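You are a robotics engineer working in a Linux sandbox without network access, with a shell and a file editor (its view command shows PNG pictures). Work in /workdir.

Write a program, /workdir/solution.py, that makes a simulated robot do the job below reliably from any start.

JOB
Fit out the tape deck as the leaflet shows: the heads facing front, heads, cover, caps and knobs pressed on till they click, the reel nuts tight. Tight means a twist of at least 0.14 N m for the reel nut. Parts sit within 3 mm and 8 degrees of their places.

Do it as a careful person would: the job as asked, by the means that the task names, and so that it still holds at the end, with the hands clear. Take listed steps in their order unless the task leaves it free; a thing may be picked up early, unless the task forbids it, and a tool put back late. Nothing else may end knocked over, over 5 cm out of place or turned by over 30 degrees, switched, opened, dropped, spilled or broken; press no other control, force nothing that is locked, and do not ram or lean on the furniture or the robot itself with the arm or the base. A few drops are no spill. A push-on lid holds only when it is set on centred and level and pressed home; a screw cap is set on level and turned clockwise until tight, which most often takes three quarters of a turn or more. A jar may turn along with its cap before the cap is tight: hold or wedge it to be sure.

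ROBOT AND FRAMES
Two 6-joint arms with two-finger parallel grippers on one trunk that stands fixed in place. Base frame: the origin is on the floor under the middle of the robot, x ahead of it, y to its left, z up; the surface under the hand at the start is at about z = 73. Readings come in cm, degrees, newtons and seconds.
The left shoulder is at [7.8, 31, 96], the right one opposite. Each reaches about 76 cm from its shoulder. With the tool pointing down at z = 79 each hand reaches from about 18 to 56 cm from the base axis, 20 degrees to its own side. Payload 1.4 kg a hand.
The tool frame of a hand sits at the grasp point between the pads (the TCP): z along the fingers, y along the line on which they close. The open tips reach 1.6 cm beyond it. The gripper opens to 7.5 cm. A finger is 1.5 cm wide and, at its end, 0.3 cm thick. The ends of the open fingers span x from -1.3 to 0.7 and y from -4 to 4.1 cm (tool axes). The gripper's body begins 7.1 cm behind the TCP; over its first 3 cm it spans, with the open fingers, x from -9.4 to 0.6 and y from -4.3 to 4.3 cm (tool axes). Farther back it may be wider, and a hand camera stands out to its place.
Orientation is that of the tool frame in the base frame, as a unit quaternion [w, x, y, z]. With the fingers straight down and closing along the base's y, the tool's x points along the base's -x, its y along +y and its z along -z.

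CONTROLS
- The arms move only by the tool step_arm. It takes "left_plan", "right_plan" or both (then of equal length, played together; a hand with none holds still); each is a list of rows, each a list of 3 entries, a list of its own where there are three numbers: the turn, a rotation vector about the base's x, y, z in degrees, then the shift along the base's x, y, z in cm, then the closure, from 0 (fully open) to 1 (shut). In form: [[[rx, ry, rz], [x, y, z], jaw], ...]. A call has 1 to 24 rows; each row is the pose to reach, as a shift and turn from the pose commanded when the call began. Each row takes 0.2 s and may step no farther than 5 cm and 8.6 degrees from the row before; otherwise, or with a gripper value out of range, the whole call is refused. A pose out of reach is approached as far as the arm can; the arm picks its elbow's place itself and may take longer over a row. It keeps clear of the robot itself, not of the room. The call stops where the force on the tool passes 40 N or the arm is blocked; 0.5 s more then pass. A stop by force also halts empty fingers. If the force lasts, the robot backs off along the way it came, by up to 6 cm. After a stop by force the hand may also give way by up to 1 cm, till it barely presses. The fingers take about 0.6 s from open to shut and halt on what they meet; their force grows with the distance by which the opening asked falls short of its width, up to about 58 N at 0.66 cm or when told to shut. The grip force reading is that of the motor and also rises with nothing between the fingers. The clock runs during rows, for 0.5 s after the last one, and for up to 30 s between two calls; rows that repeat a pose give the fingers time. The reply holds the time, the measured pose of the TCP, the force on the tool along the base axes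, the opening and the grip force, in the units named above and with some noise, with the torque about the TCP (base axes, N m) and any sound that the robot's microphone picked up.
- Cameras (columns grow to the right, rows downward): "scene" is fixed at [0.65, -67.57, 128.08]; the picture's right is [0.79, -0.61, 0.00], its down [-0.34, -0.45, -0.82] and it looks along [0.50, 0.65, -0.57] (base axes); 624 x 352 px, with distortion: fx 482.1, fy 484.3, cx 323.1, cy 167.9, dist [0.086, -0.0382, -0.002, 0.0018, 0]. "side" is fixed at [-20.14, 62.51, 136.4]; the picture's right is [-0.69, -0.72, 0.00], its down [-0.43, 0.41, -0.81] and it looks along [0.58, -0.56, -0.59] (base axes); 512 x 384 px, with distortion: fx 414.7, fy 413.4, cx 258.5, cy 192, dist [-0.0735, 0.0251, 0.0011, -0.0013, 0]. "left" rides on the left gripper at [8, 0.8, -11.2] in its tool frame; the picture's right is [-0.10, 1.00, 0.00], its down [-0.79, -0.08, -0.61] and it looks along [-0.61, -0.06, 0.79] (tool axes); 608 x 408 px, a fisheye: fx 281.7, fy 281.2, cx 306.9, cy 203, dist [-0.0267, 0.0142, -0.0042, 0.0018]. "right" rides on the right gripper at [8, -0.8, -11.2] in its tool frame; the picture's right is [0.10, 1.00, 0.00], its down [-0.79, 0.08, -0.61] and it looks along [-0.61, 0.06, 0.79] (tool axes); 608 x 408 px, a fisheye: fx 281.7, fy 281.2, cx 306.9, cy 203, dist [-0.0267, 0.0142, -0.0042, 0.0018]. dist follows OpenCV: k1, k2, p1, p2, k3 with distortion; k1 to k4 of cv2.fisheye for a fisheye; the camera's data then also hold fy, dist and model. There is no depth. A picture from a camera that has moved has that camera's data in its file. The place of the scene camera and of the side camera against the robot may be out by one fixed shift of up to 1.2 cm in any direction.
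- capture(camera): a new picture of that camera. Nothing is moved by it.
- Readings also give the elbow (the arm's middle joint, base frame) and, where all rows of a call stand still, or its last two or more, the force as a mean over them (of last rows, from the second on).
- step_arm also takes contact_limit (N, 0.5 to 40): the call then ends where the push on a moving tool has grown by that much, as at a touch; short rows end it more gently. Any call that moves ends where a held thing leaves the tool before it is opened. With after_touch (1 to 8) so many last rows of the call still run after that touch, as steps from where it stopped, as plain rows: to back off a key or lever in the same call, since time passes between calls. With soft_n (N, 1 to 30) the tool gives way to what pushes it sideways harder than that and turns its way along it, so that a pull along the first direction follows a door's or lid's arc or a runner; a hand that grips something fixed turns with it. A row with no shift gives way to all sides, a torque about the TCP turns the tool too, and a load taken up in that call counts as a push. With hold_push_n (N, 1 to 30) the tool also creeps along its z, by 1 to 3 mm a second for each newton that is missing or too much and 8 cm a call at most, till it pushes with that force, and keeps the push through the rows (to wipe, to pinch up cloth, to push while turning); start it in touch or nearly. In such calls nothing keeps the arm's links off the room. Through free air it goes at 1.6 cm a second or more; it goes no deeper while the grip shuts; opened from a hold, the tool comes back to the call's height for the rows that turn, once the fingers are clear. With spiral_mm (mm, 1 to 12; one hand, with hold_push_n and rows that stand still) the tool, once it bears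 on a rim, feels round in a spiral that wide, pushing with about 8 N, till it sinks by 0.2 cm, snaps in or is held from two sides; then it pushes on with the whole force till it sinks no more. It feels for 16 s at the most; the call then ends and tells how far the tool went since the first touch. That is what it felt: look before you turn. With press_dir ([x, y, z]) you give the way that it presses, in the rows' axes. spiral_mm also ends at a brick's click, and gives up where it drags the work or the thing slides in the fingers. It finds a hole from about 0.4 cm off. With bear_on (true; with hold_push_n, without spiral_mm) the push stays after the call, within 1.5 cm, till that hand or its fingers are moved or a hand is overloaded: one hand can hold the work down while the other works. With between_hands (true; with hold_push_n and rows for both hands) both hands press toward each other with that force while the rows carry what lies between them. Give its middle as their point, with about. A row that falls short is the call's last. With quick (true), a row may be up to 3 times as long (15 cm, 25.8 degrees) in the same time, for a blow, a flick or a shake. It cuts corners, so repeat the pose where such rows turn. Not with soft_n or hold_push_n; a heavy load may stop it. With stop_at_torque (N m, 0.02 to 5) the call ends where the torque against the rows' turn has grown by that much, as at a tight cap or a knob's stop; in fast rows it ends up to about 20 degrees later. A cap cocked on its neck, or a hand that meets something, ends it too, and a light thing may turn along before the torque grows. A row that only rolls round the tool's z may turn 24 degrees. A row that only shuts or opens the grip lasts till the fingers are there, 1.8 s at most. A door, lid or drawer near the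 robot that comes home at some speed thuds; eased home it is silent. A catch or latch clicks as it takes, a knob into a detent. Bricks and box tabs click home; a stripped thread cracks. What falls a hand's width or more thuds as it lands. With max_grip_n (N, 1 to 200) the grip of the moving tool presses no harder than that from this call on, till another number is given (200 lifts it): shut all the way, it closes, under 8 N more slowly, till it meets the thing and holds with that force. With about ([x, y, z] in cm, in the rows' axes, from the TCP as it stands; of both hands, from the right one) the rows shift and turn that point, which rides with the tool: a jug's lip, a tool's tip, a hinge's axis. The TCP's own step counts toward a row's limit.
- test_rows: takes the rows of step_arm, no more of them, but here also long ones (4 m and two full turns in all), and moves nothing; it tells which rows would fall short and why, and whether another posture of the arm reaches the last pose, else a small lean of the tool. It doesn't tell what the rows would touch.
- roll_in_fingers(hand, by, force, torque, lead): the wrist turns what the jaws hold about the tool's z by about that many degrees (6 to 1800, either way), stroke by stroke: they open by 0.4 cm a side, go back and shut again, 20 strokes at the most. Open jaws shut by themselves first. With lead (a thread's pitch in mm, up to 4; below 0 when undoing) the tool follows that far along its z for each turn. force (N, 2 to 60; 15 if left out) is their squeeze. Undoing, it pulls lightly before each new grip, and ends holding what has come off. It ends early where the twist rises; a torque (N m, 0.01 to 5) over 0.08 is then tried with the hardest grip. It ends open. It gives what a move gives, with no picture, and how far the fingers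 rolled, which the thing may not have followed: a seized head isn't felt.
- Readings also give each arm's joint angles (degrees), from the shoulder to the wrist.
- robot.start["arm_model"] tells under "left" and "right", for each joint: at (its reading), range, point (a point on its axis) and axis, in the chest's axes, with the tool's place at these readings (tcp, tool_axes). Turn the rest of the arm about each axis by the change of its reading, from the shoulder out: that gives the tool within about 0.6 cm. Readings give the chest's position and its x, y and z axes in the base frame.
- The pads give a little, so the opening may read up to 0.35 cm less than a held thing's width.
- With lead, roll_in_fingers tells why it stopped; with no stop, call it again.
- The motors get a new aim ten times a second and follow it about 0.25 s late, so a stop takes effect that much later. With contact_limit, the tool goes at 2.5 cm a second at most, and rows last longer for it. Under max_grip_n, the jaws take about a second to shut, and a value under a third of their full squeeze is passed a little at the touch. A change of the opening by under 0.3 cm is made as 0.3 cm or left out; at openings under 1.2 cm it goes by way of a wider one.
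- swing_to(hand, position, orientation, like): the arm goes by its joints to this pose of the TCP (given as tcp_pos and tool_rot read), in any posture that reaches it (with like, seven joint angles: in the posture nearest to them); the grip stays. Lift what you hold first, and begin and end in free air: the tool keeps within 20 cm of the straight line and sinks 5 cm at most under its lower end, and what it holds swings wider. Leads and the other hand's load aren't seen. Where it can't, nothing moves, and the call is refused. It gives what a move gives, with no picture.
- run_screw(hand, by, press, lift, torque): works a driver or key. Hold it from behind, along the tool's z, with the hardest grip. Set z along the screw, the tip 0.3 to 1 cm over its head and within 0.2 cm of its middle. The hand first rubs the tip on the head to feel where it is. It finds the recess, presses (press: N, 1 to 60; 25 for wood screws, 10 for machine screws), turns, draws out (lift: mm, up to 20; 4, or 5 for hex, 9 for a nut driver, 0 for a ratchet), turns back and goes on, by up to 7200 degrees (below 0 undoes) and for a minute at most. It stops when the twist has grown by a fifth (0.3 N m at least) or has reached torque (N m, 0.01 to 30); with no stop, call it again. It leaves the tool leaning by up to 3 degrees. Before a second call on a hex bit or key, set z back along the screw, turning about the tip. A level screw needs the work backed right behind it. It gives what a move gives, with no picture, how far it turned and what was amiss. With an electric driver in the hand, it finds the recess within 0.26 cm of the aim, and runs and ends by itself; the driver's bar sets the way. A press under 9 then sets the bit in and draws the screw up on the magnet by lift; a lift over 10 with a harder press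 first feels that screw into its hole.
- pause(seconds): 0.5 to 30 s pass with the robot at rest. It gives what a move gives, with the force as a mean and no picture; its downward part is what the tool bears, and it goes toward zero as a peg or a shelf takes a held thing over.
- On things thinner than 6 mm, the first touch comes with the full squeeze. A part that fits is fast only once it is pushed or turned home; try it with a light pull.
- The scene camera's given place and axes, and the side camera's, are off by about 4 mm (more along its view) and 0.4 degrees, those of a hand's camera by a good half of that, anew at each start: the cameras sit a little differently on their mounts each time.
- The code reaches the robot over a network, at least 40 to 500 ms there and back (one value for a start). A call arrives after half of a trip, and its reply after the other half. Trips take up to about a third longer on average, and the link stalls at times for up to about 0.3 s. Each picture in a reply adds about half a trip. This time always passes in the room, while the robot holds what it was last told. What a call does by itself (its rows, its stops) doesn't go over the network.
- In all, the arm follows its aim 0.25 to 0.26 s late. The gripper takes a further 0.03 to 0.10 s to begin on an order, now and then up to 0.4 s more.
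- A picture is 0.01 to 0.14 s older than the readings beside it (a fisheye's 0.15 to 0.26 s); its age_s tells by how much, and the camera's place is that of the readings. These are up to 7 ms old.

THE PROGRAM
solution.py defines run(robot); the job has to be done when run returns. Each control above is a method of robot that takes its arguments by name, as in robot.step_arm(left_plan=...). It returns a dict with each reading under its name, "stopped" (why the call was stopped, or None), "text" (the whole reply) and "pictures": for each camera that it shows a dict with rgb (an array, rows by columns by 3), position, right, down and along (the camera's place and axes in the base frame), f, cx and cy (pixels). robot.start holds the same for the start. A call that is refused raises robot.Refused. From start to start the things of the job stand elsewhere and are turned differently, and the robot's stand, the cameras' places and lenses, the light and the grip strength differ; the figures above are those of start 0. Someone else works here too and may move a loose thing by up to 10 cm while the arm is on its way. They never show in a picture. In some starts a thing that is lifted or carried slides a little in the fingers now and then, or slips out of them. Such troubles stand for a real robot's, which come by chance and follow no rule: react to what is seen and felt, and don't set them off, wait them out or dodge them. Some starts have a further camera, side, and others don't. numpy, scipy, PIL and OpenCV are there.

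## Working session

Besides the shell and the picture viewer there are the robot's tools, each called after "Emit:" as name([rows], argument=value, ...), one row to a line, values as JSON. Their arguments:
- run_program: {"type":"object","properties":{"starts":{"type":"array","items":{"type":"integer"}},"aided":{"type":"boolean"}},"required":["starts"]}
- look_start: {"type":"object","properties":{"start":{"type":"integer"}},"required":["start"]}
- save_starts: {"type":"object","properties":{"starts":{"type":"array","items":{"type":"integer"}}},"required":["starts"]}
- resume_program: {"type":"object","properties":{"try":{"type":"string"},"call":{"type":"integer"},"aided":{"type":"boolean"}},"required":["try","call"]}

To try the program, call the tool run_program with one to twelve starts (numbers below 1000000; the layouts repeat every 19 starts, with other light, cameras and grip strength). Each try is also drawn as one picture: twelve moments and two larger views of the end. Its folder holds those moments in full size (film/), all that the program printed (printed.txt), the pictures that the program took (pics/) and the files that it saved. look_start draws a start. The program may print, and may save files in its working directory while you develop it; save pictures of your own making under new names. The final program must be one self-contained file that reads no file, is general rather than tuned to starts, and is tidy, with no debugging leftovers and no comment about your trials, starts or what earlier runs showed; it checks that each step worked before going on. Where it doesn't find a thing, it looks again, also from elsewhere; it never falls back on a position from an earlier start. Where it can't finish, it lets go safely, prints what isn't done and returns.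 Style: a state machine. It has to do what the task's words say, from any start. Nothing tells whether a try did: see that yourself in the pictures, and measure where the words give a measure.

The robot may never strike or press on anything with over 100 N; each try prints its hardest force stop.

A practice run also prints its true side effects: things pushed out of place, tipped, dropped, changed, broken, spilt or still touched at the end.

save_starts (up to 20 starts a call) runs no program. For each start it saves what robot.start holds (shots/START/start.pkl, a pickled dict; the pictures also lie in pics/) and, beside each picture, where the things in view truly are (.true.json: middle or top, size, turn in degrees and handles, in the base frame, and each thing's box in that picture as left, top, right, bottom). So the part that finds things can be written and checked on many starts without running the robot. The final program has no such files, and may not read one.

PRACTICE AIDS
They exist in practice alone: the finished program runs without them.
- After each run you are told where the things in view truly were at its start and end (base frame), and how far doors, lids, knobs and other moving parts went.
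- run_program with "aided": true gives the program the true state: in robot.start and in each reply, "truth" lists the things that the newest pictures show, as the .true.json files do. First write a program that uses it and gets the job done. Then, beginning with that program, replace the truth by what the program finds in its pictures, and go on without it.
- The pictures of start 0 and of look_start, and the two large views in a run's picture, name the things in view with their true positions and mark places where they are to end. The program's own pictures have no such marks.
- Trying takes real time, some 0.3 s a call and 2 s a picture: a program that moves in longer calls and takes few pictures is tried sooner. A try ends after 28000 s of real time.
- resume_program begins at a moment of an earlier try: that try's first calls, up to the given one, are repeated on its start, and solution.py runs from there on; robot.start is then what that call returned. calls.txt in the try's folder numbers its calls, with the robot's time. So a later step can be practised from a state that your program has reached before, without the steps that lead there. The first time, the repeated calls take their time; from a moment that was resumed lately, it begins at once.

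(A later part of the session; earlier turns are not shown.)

```bash
cd /workdir && ls -la . src dev
```

```text
.:
total 44
drwxr-xr-x  9 agent agent 4096 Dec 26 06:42 .
drwxr-xr-x 22 root  root  4096 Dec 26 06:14 ..
drwxr-xr-x  3 agent agent 4096 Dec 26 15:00 dev
drwxr-xr-x  2 agent agent 4096 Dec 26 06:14 pics
drwxr-xr-x 29 agent agent 4096 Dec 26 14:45 runs
drwxr-xr-x 21 agent agent 4096 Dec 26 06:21 shots
-rw-r--r--  1 agent agent 1003 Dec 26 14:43 solution.py
drwxr-xr-x  2 agent agent 4096 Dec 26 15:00 src
drwxr-xr-x  3 agent agent 4096 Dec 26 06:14 start0
drwxr-xr-x  2 agent agent 4096 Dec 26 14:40 v

dev:
total 151252
drwxr-xr-x 3 agent agent     4096 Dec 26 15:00 .
drwxr-xr-x 9 agent agent     4096 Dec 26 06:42 ..
drwxr-xr-x 2 agent agent     4096 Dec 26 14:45 __pycache__
-rw-r--r-- 1 agent agent      808 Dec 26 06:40 ba0.pkl
-rw-r--r-- 1 agent agent     2687 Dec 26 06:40 ba0.py
-rw-r--r-- 1 agent agent     4833 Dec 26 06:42 ba1.pkl
-rw-r--r-- 1 agent agent     2789 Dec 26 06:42 ba1.py
-rw-r--r-- 1 agent agent    16540 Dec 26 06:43 ba2.pkl
-rw-r--r-- 1 agent agent      834 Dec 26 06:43 ba2.py
-rw-r--r-- 1 agent agent     1510 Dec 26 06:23 base.py
-rw-r--r-- 1 agent agent     1786 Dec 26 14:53 dims.py
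-rw-r--r-- 1 agent agent     4564 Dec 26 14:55 dims2.py
-rw-r--r-- 1 agent agent     1263 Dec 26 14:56 dims3.py
-rw-r--r-- 1 agent agent      968 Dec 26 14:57 dims4.py
-rw-r--r-- 1 agent agent     1215 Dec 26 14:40 fing.py
-rw-r--r-- 1 agent agent      481 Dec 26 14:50 fing2.py
-rw-r--r-- 1 agent agent     1411 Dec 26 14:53 fing3.py
-rw-r--r-- 1 agent agent     1145 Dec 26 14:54 fing4.py
-rw-r--r-- 1 agent agent     1727 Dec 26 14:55 fing5.py
-rw-r--r-- 1 agent agent     1380 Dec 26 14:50 fric.py
-rw-r--r-- 1 agent agent      777 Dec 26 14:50 fric2.py
-rw-r--r-- 1 agent agent 77411582 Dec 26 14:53 fviews.pkl
-rw-r--r-- 1 agent agent     3445 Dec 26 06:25 geo.py
-rw-r--r-- 1 agent agent     1547 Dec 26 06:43 km.py
-rw-r--r-- 1 agent agent   590635 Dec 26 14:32 km2.pkl
-rw-r--r-- 1 agent agent     1149 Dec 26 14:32 km2.py
-rw-r--r-- 1 agent agent     1510 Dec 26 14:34 km3.py
-rw-r--r-- 1 agent agent     1565 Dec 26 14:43 lib.py
-rw-r--r-- 1 agent agent      624 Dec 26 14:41 mont.py
-rw-r--r-- 1 agent agent     2129 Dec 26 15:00 t_find.py
-rw-r--r-- 1 agent agent 76714094 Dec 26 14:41 views0.pkl
-rw-r--r-- 1 agent agent     6259 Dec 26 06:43 vis0.py
-rw-r--r-- 1 agent agent     2084 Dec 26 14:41 zoom.py
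-rw-r--r-- 1 agent agent      806 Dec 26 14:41 zoom2.py

src:
total 60
drwxr-xr-x 2 agent agent  4096 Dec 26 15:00 .
drwxr-xr-x 9 agent agent  4096 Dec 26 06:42 ..
-rw-r--r-- 1 agent agent  2494 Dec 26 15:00 a_geometry.py
-rw-r--r-- 1 agent agent  4569 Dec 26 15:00 b_shapes.py
-rw-r--r-- 1 agent agent  4025 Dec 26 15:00 c_kinematics.py
-rw-r--r-- 1 agent agent  9224 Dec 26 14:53 d_pictures.py
-rw-r--r-- 1 agent agent  5530 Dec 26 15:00 e_scene.py
-rw-r--r-- 1 agent agent 12816 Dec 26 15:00 f_calibration.py
```

```bash
cd /workdir && cat src/a_geometry.py src/b_shapes.py
```

```text
import copy
import functools
import itertools
import math
from dataclasses import dataclass, field

import cv2
import numpy as np
from scipy.spatial import ConvexHull
from scipy.spatial.transform import Rotation

# Lengths are in cm and angles in degrees unless a name says otherwise; poses are 4 x 4 matrices.

# ---------------------------------------------------------------------------------------------- geometry

EX, EY, EZ = np.eye(3)


def unit(v):
    return v / (np.linalg.norm(v, axis=-1, keepdims=True) + 1e-12)


def rotation(vector):
    """The rotation matrix of a rotation vector in radians."""
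    return cv2.Rodrigues(np.array(vector, float))[0]


def turn(axis, degrees):
    return rotation(np.asarray(axis, float) * math.radians(degrees))


def rotation_vector(matrix):
    return Rotation.from_matrix(matrix).as_rotvec()


def angle_between(a, b):
    return math.degrees(math.acos(np.clip(unit(a) @ unit(b), -1, 1)))


def align(a, b):
    """The least rotation that takes the direction a to b."""
    return turn(unit(np.cross(a, b)), angle_between(a, b))


def heading(v):
    return math.degrees(math.atan2(v[1], v[0]))


def wrap(degrees):
    return (degrees + 180) % 360 - 180


def pose(position=(0, 0, 0), axes=None):
    t = np.eye(4)
    t[:3, 3] = position
    if axes is not None:
        t[:3, :3] = axes
    return t


def inverse(t):
    return pose(-t[:3, :3].T @ t[:3, 3], t[:3, :3].T)


def apply(t, points):
    return np.asarray(points, float) @ t[:3, :3].T + t[:3, 3]


def moved(t, shift=(0, 0, 0), spin=(0, 0, 0), about=None):
    """The pose t, turned by spin (radians, world axes) about a point or its own origin, then shifted."""
    about = t[:3, 3] if about is None else np.asarray(about, float)
    r = rotation(spin)
    return pose(r @ (t[:3, 3] - about) + about + shift, r @ t[:3, :3])


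def difference(a, b):
    """The shift and the rotation vector (radians) that take the pose b to a."""
    return np.r_[a[:3, 3] - b[:3, 3], rotation_vector(a[:3, :3] @ b[:3, :3].T)]


def square_axes(columns):
    u, _, v = np.linalg.svd(np.array(columns, float).T)
    return u @ v


def spread(low, high, step):
    """Evenly spaced values from low to high, about a step apart."""
    return np.linspace(low, high, max(2, int(round(abs(high - low) / step)) + 1))


def grid(*axes):
    """All combinations of the values along the axes, as an array whose last index picks the axis."""
    return np.stack(np.meshgrid(*axes, indexing='ij'), axis=-1)


# ---------------------------------------------------------------------------------------------- shapes

class Solid:
    """A convex body, given by its corners."""

    def __init__(self, corners):
        self.corners = np.reshape(corners, (-1, 3)).astype(float)
        planes = np.unique(ConvexHull(self.corners).equations.round(5), axis=0)
        self.normals, self.offsets = planes[:, :3], planes[:, 3]


def segment(a, b, step):
    """Points along a straight edge, each with the edge's direction: an array of rows of six."""
    a, b = np.array(a, float), np.array(b, float)
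    count = max(1, int(round(np.linalg.norm(b - a) / step)))
    points = a + np.outer((np.arange(count) + 0.5) / count, b - a)
    return np.c_[points, np.tile(unit(b - a), (count, 1))]


def circle(radius, z, step, x=0.0, y=0.0):
    a = np.linspace(0, 2 * np.pi, max(12, int(2 * np.pi * radius / step)), endpoint=False)
    return np.c_[x + radius * np.cos(a), y + radius * np.sin(a), z + 0 * a, -np.sin(a), np.cos(a), 0 * a]


def rectangle(x0, x1, y0, y1, z, step):
    corners = [(x0, y0, z), (x1, y0, z), (x1, y1, z), (x0, y1, z)]
    return np.vstack([segment(a, b, step) for a, b in zip(corners, corners[1:] + corners[:1])])


def placed(t, edges):
    """Edge points and their directions, carried along by a pose."""
    return np.c_[apply(t, edges[:, :3]), edges[:, 3:6] @ t[:3, :3].T, edges[:, 6:]]


def block(x0, x1, y0, y1, z0, z1):
    return Solid(grid((x0, x1), (y0, y1), (z0, z1)))


def drum(radius, z0, z1, x=0.0, y=0.0):
    return Solid([circle(radius, z, radius * 0.39, x, y)[:, :3] for z in (z0, z1)])


class Body:
    """A union of convex solids, with points spread over its skin."""

    def __init__(self, solids, skin):
        self.solids = solids
        corners = np.vstack([s.corners for s in solids])
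        self.skin = np.vstack([corners, skin])
        self.low, self.high = corners.min(0), corners.max(0)
        self.centre = (self.low + self.high) / 2
        self.radius = np.linalg.norm(corners - self.centre, axis=1).max()
        self.normals, self.offsets = np.vstack([s.normals for s in solids]), np.concatenate([s.offsets for s in solids])
        self.firsts = np.cumsum([0] + [len(s.offsets) for s in solids[:-1]])

    def hides(self, eye, points, margin):
        """Whether the body, grown by a margin, stands between the eye and each point."""
        slope = (points - eye) @ self.normals.T + 1e-9
        crossing = (margin - self.normals @ eye - self.offsets) / slope
        entry = np.maximum.reduceat(np.where(slope < 0, crossing, 0), self.firsts, axis=1)
        leaving = np.minimum.reduceat(np.where(slope > 0, crossing, 1), self.firsts, axis=1)
        return (entry < leaving.clip(max=1)).any(1)

    def distances(self, points):
        """How far each point lies outside each solid (a lower bound); below zero inside."""
        return np.maximum.reduceat(points @ self.normals.T + self.offsets, self.firsts, axis=1)


class Shape(Body):
    """A thing made of upright drums (radius, bottom, top[, x, y]) and blocks (ranges of x, y and z)."""

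    def __init__(self, drums=(), blocks=(), rings=(), step=0.25):
        self.drums = [(*d, 0.0, 0.0)[:5] for d in drums]
        self.step = step
        edges = [circle(r, z, step, x, y) for r, z0, z1, x, y in self.drums for z in (z0, z1)]
        for x0, x1, y0, y1, z0, z1 in blocks:
            edges += [rectangle(x0, x1, y0, y1, z, step) for z in (z0, z1)]
            edges += [segment((x, y, z0), (x, y, z1), step) for x in (x0, x1) for y in (y0, y1)]
        waists = [circle(r, z, 0.5, x, y) for r, z0, z1, x, y in self.drums for z in spread(z0, z1, 0.6)[1:-1]]
        super().__init__([drum(*d) for d in self.drums] + [block(*b) for b in blocks], np.vstack(edges + waists)[::2, :3])
        self.edges = np.vstack(edges + [circle(r, z, step) for r, z in rings])

    def outline(self, eye):
        """The edges and flanks that show from an eye point (all in the shape's own frame)."""
        edges = [self.edges]
        for radius, z0, z1, x, y in self.drums:
            toward = np.array([eye[0] - x, eye[1] - y, 0.0])
            if np.linalg.norm(toward) > 2 * radius:
                angle = math.degrees(math.acos(radius / np.linalg.norm(toward)))
                for side in (-1, 1):
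                    foot = (x, y, 0) + radius * turn(EZ, side * angle) @ unit(toward)
                    edges.append(segment(foot + z0 * EZ, foot + z1 * EZ, self.step))
        edges = np.vstack(edges)
        return edges[~self.hides(eye, edges[:, :3], -0.02)]
```

```bash
cd /workdir && cat src/c_kinematics.py src/d_pictures.py
```

```text
# ---------------------------------------------------------------------------------------------- kinematics

JOINTS = [0, 1, 3, 4, 5, 6]  # the readings hold a seventh, fixed joint
LINK_MASSES = np.array([1.2, 1.0, 0.4, 0.35, 0.8])  # kg; rough, they only shape the sag


def turns(axis, angles):
    """Rotation matrices about one axis, for an array of angles in radians."""
    return Rotation.from_rotvec(np.outer(angles, axis)).as_matrix()


def signed_angles(a, b, axis):
    """The angles (radians) about an axis that take the directions a to b."""
    return np.arctan2(np.cross(a, b) @ axis, np.sum(a * b, axis=-1) - (a @ axis) * (b @ axis))


class Kinematics:
    """The arm as its motors know it. Joint angles are in radians."""

    def __init__(self, model, chest):
        self.rest = np.radians(np.array(model['at'])[JOINTS])
        self.limits = np.radians(np.array(model['range'])[JOINTS])
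        self.points = apply(chest, np.array(model['point'])[JOINTS])
        self.axes = unit(np.array(model['axis'])[JOINTS] @ chest[:3, :3].T)
        self.tool = chest @ pose(model['tcp'], square_axes(model['tool_axes']))
        self.wrist = self.points[5] + self.axes[5] * ((self.points[4] - self.points[5]) @ self.axes[5])

    def forward(self, q):
        """The tool's pose, and a point on and the direction of each joint's axis."""
        t, points, axes = np.eye(4), [], []
        for point, axis, angle in zip(self.points, self.axes, q - self.rest):
            points.append(apply(t, point))
            axes.append(t[:3, :3] @ axis)
            r = rotation(axis * angle)
            t = t @ pose(point - r @ point, r)
        return t @ self.tool, np.array(points), np.array(axes)

    def solve(self, poses, offsets=0.0):
        """Joint angles (less offsets) for an array of tool poses, and how many degrees each keeps from the arm's limits."""
        poses = np.reshape(poses, (-1, 4, 4))
        (up, pitch, _, _, yaw, roll), (base, shoulder, elbow, forearm_end, _, _) = self.axes, self.points
        change = poses[:, :3, :3] @ self.tool[:3, :3].T
        wrist = poses[:, :3, 3] + change @ (self.wrist - self.tool[:3, 3])
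        q1 = signed_angles(self.wrist - base, wrist - base, up)
        back = turns(up, -q1)
        wrist, change = base + np.einsum('nij,nj->ni', back, wrist - base), back @ change
        pointing = change @ roll
        q5 = (np.arcsin(np.clip(pointing @ pitch, -1, 1)) - np.arcsin(roll @ pitch)) * np.sign(np.cross(yaw, roll) @ pitch)
        yawed = turns(yaw, q5)
        lean = signed_angles(yawed @ roll, pointing, pitch)
        leaned = turns(pitch, lean)
        q6 = signed_angles(yaw, np.einsum('nji,nj->ni', leaned @ yawed, change @ yaw), roll)
        span = wrist - leaned @ (self.wrist - forearm_end) - shoulder
        upper, fore = elbow - shoulder, forearm_end - elbow
        bend = (np.sum(span ** 2, axis=1) - upper @ upper - fore @ fore) / (2 * np.linalg.norm(upper) * np.linalg.norm(fore))
        bend_at_rest = signed_angles(upper, fore, pitch)
        q3 = np.sign(bend_at_rest) * np.arccos(np.clip(bend, -1, 1)) - bend_at_rest
        q2 = signed_angles(upper + turns(pitch, q3) @ fore, span, pitch)
        q = self.rest + np.c_[q1, q2, q3, lean - q2 - q3, q5, q6] - offsets
        q[:, 3:] = (q[:, 3:] - self.limits[3:].mean(1) + np.pi) % (2 * np.pi) - np.pi + self.limits[3:].mean(1)
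        room = np.degrees(np.minimum(q - self.limits[:, 0], self.limits[:, 1] - q))
        room[:, 2] = (room[:, 2] - 15) / 2 - 100 * np.maximum(bend - 1, 0)
        return q, room.min(1)

    def gravity(self, tool, points, axes):
        """The torque (N m) of the arm's weight about each joint."""
        centres = np.array([points[1:3].mean(0), points[2:4].mean(0), points[3:5].mean(0), points[5],
                            apply(tool, (-3.5, 0, -10))])
        moments = np.cross(centres[None] - points[:, None], -EZ) * LINK_MASSES[:, None] * 0.0981
        return np.einsum('jkc,jc,jk->j', moments, axes, np.triu(np.ones((6, 6)))[:, 1:])


# ---------------------------------------------------------------------------------------------- pictures

def sample(image, pixels):
    """An image's values at fractional pixels, given in an array of any shape."""
    flat = np.reshape(pixels, (-1, 2)).astype(np.float32)
    padded = np.vstack([flat, np.zeros((-len(flat) % 1024 + 1024, 2), np.float32)]).reshape(-1, 1024, 2)
    values = cv2.remap(image, padded, None, cv2.INTER_LINEAR).reshape(-1, *image.shape[2:])
    return values[:len(flat)].reshape(pixels.shape[:-1] + image.shape[2:])


class View:
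    """A hand camera's picture, with the poses of the camera and the hand."""

    def __init__(self, picture, camera, tool, hand):
        self.camera, self.tool, self.hand = camera, tool, hand
        self.focal = np.array([picture['f'], picture['fy']])
        self.middle = np.array([picture['cx'], picture['cy']])
        self.lens = np.r_[picture['dist'][3::-1], 1.0]
        rgb = np.asarray(picture['rgb'])
        self.colour = cv2.GaussianBlur(rgb.astype(np.float32), (0, 0), 0.6)
        rows, columns = np.nonzero(cv2.blur(rgb.max(2), (5, 5)) > 25)
        rim = np.percentile(np.hypot(columns - self.middle[0], rows - self.middle[1]), 99.95)
        lit = np.zeros(rgb.shape[:2], np.uint8)
        cv2.circle(lit, tuple(int(c) for c in self.middle), int(rim) - 3, 1, -1)
        self.lit = cv2.erode(lit, np.ones((7, 7), np.uint8), borderValue=0)
        self.grains = {}

    @property
    def eye(self):
        return self.camera[:3, 3]

    def in_hand(self):
        """The same view with the tool's frame for its world."""
        view = copy.copy(self)
        view.camera, view.tool = inverse(self.tool) @ self.camera, np.eye(4)
        return view

    def pixels(self, points):
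        x = (points - self.eye) @ self.camera[:3, :3]
        off_axis = np.hypot(x[..., 0], x[..., 1]) + 1e-9
        angle = np.arctan2(off_axis, x[..., 2])
        return x[..., :2] * (angle * np.polyval(self.lens, np.minimum(angle, 1.5) ** 2) / off_axis)[..., None] * self.focal + self.middle

    def rays(self, pixels):
        m = (pixels - self.middle) / self.focal
        bent = np.linalg.norm(m, axis=-1, keepdims=True) + 1e-9
        angle = bent
        for _ in range(5):
            angle = bent / np.polyval(self.lens, np.minimum(angle, 1.5) ** 2)
        return np.concatenate([m * np.sin(angle) / bent, np.cos(angle)], axis=-1) @ self.camera[:3, :3].T

    def shows(self, points, things=(), margin=0.12):
        """Which points lie in the picture, hidden neither by the hand nor by one of the things."""
        shown = sample(self.lit, self.pixels(points)) > 0
        bodies = [(self.hand, self.tool, margin)] + [(t.shape, t.pose, -0.03) for t in things]
        for shape, at, grown in bodies:
            back = inverse(at)
            eye, local = apply(back, self.eye), apply(back, points)
            rays = unit(local - eye)
            near = shown & (np.linalg.norm(np.cross(rays, shape.centre - eye), axis=1) < shape.radius + margin)
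            if near.any():
                shown[near] = ~shape.hides(eye, local[near], grown)
        return shown

    def crossings(self, edges):
        """Where edges lie in the picture, and their directions there."""
        pixels = self.pixels(edges[:, :3])
        return pixels, unit(self.pixels(edges[:, :3] + 0.02 * edges[:, 3:6]) - pixels)

    def match(self, edges, reach):
        """Looks across each edge, so many pixels to either side, for its true place in the picture.

        Rows of six look for any change of colour. Rows of ten also name the mix of red, green and blue that is
        higher on the edge's left, and whether it is a thin line. Returns the normals of the planes through the
        eye in which the edges were found, and a weight for each, which is zero where there was none.
        """
        pixels, along = self.crossings(edges)
        across = np.c_[along[:, 1], -along[:, 0]]
        steps = np.arange(-reach - 2.5, reach + 2.6, 0.5)
        line = pixels[:, None] + steps[:, None] * across[:, None]
        profile = sum(sample(self.colour, line + a * along[:, None]) for a in (-1, 0, 1)) / 3
        brightness = profile.mean((1, 2))[:, None] + 25
        if edges.shape[1] == 6:
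            response = np.linalg.norm(profile[:, 6:-2] - profile[:, 2:-6], axis=2) / 1.7
        else:
            p = np.einsum('nkc,nc->nk', profile, edges[:, 6:9])
            response = np.where(edges[:, 9:] > 0, 1.4 * (2 * p[:, 4:-4] - p[:, :-8] - p[:, 8:]), p[:, 6:-2] - p[:, 2:-6])
        before, here, after = (response[:, k:k + response.shape[1] - 2] / brightness for k in range(3))
        steps = steps[5:-5]
        peaks = np.where((here >= before) & (here >= after) & (here > 0.05), np.minimum(here, 0.3) + 0.1 * here, 0)
        best = np.arange(len(edges)), np.argmax(peaks * np.exp(-0.5 * (steps / reach) ** 2), axis=1)
        shift = steps[best[1]] + 0.25 * (before - after)[best] / np.minimum((before - 2 * here + after)[best], -1e-6)
        found = pixels + shift.clip(-reach - 1, reach + 1)[:, None] * across
        return unit(np.cross(self.rays(found), edges[:, 3:6])), np.minimum(1, peaks[best] / 0.15)

    def misfit(self, points, normals):
        """How many pixels points lie off their planes, and how that changes per cm of their motion."""
        offset = points - self.eye
        slope = normals * (self.focal[0] / np.linalg.norm(offset, axis=1))[:, None]
        return np.sum(slope * offset, axis=1), slope

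    def grain(self, blur):
        """The direction of the picture's edges as a field of doubled angles, of length 0 (no edge) to 1."""
        if blur not in self.grains:
            image = np.sqrt(cv2.GaussianBlur(self.colour, (0, 0), 0.5) + 10)
            gx, gy = (cv2.Sobel(image, -1, *d, scale=1 / 8) for d in ((1, 0), (0, 1)))
            xx, yy, xy = (gx * gx).mean(2), (gy * gy).mean(2), (gx * gy).mean(2)
            doubled = np.dstack([yy - xx, -2 * xy]) / (xx + yy + 0.15 ** 2)[..., None]
            self.grains[blur] = cv2.GaussianBlur(doubled, (0, 0), blur) if blur else doubled
        return self.grains[blur]

    def support(self, edges, shifts, blur):
        """How well the picture bears out edges, summed over them, for each of several shifts of the whole."""
        pixels, along = self.crossings(edges)
        middle = edges[:, :3].mean(0)
        pixels = pixels + (self.pixels(middle + shifts) - self.pixels(middle))[:, None]
        doubled = np.c_[along[:, 0] ** 2 - along[:, 1] ** 2, 2 * along[:, 0] * along[:, 1]]
        return np.einsum('snc,nc->s', sample(self.grain(blur), pixels), doubled)


def robust_weights(misfit, scale):
    return 1 / (1 + (misfit / scale) ** 2) ** 2 / scale ** 2


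def seen_edges(shape, at, view, things):
    edges = placed(at, shape.outline(apply(inverse(at), view.eye)))
    return edges[view.shows(edges[:, :3], things)]


def support(shape, at, views, things=(), shifts=np.zeros((1, 3)), blur=0):
    """How well the views bear out a shape at a pose (0 to 1), for each shift. What is barely in sight gets little."""
    total, count = np.zeros(len(shifts)), 0
    for view in views:
        edges = seen_edges(shape, at, view, things)
        if len(edges):
            total += view.support(edges, shifts, blur)
            count += len(edges)
    return total / (count + 15)


def refine(shape, at, views, freedom, things=(), reaches=(2.5, 1.5, 1.5), expected=None):
    """Fits a shape's pose to its edges in the views.

    The columns of freedom are the ways in which the pose may differ from the expected one: shifts and spins about
    the shape's middle, each of the size that is to be reckoned with.
    """
    expected = at if expected is None else expected
    pivot = apply(expected, shape.centre)

    def pose_at(amounts):
        motion = freedom @ amounts
        return moved(expected, motion[:3], motion[3:], pivot)

    amounts = np.linalg.pinv(freedom) @ np.r_[apply(at, shape.centre) - pivot, difference(at, expected)[3:]]
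    for reach in reaches:
        at, matches = pose_at(amounts), []
        for view in views:
            edges = seen_edges(shape, at, view, things)
            if len(edges):
                matches.append((view, apply(inverse(at), edges[:, :3]), *view.match(edges, reach)))
        for scale in np.geomspace(max(0.5, reach / 2), 0.5, 4):
            at, information, pull = pose_at(amounts), np.eye(len(amounts)), -amounts
            for view, own, normals, weights in matches:
                points = apply(at, own)
                misfit, slope = view.misfit(points, normals)
                jacobian = np.c_[slope, np.cross(points - apply(at, shape.centre), slope)] @ freedom
                weighted = jacobian.T * weights * robust_weights(misfit, scale) * 0.25
                information, pull = information + weighted @ jacobian, pull - weighted @ misfit
            amounts = amounts + np.linalg.solve(information, pull)
    return pose_at(amounts)


def freedom_of(shifts=(), spins=()):
    """The matrix for refine from shifts (cm) and spins (rotation vectors in degrees)."""
    return np.array([np.r_[s, 0, 0, 0] for s in shifts] + [np.r_[0, 0, 0, np.radians(s)] for s in spins]).T
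```

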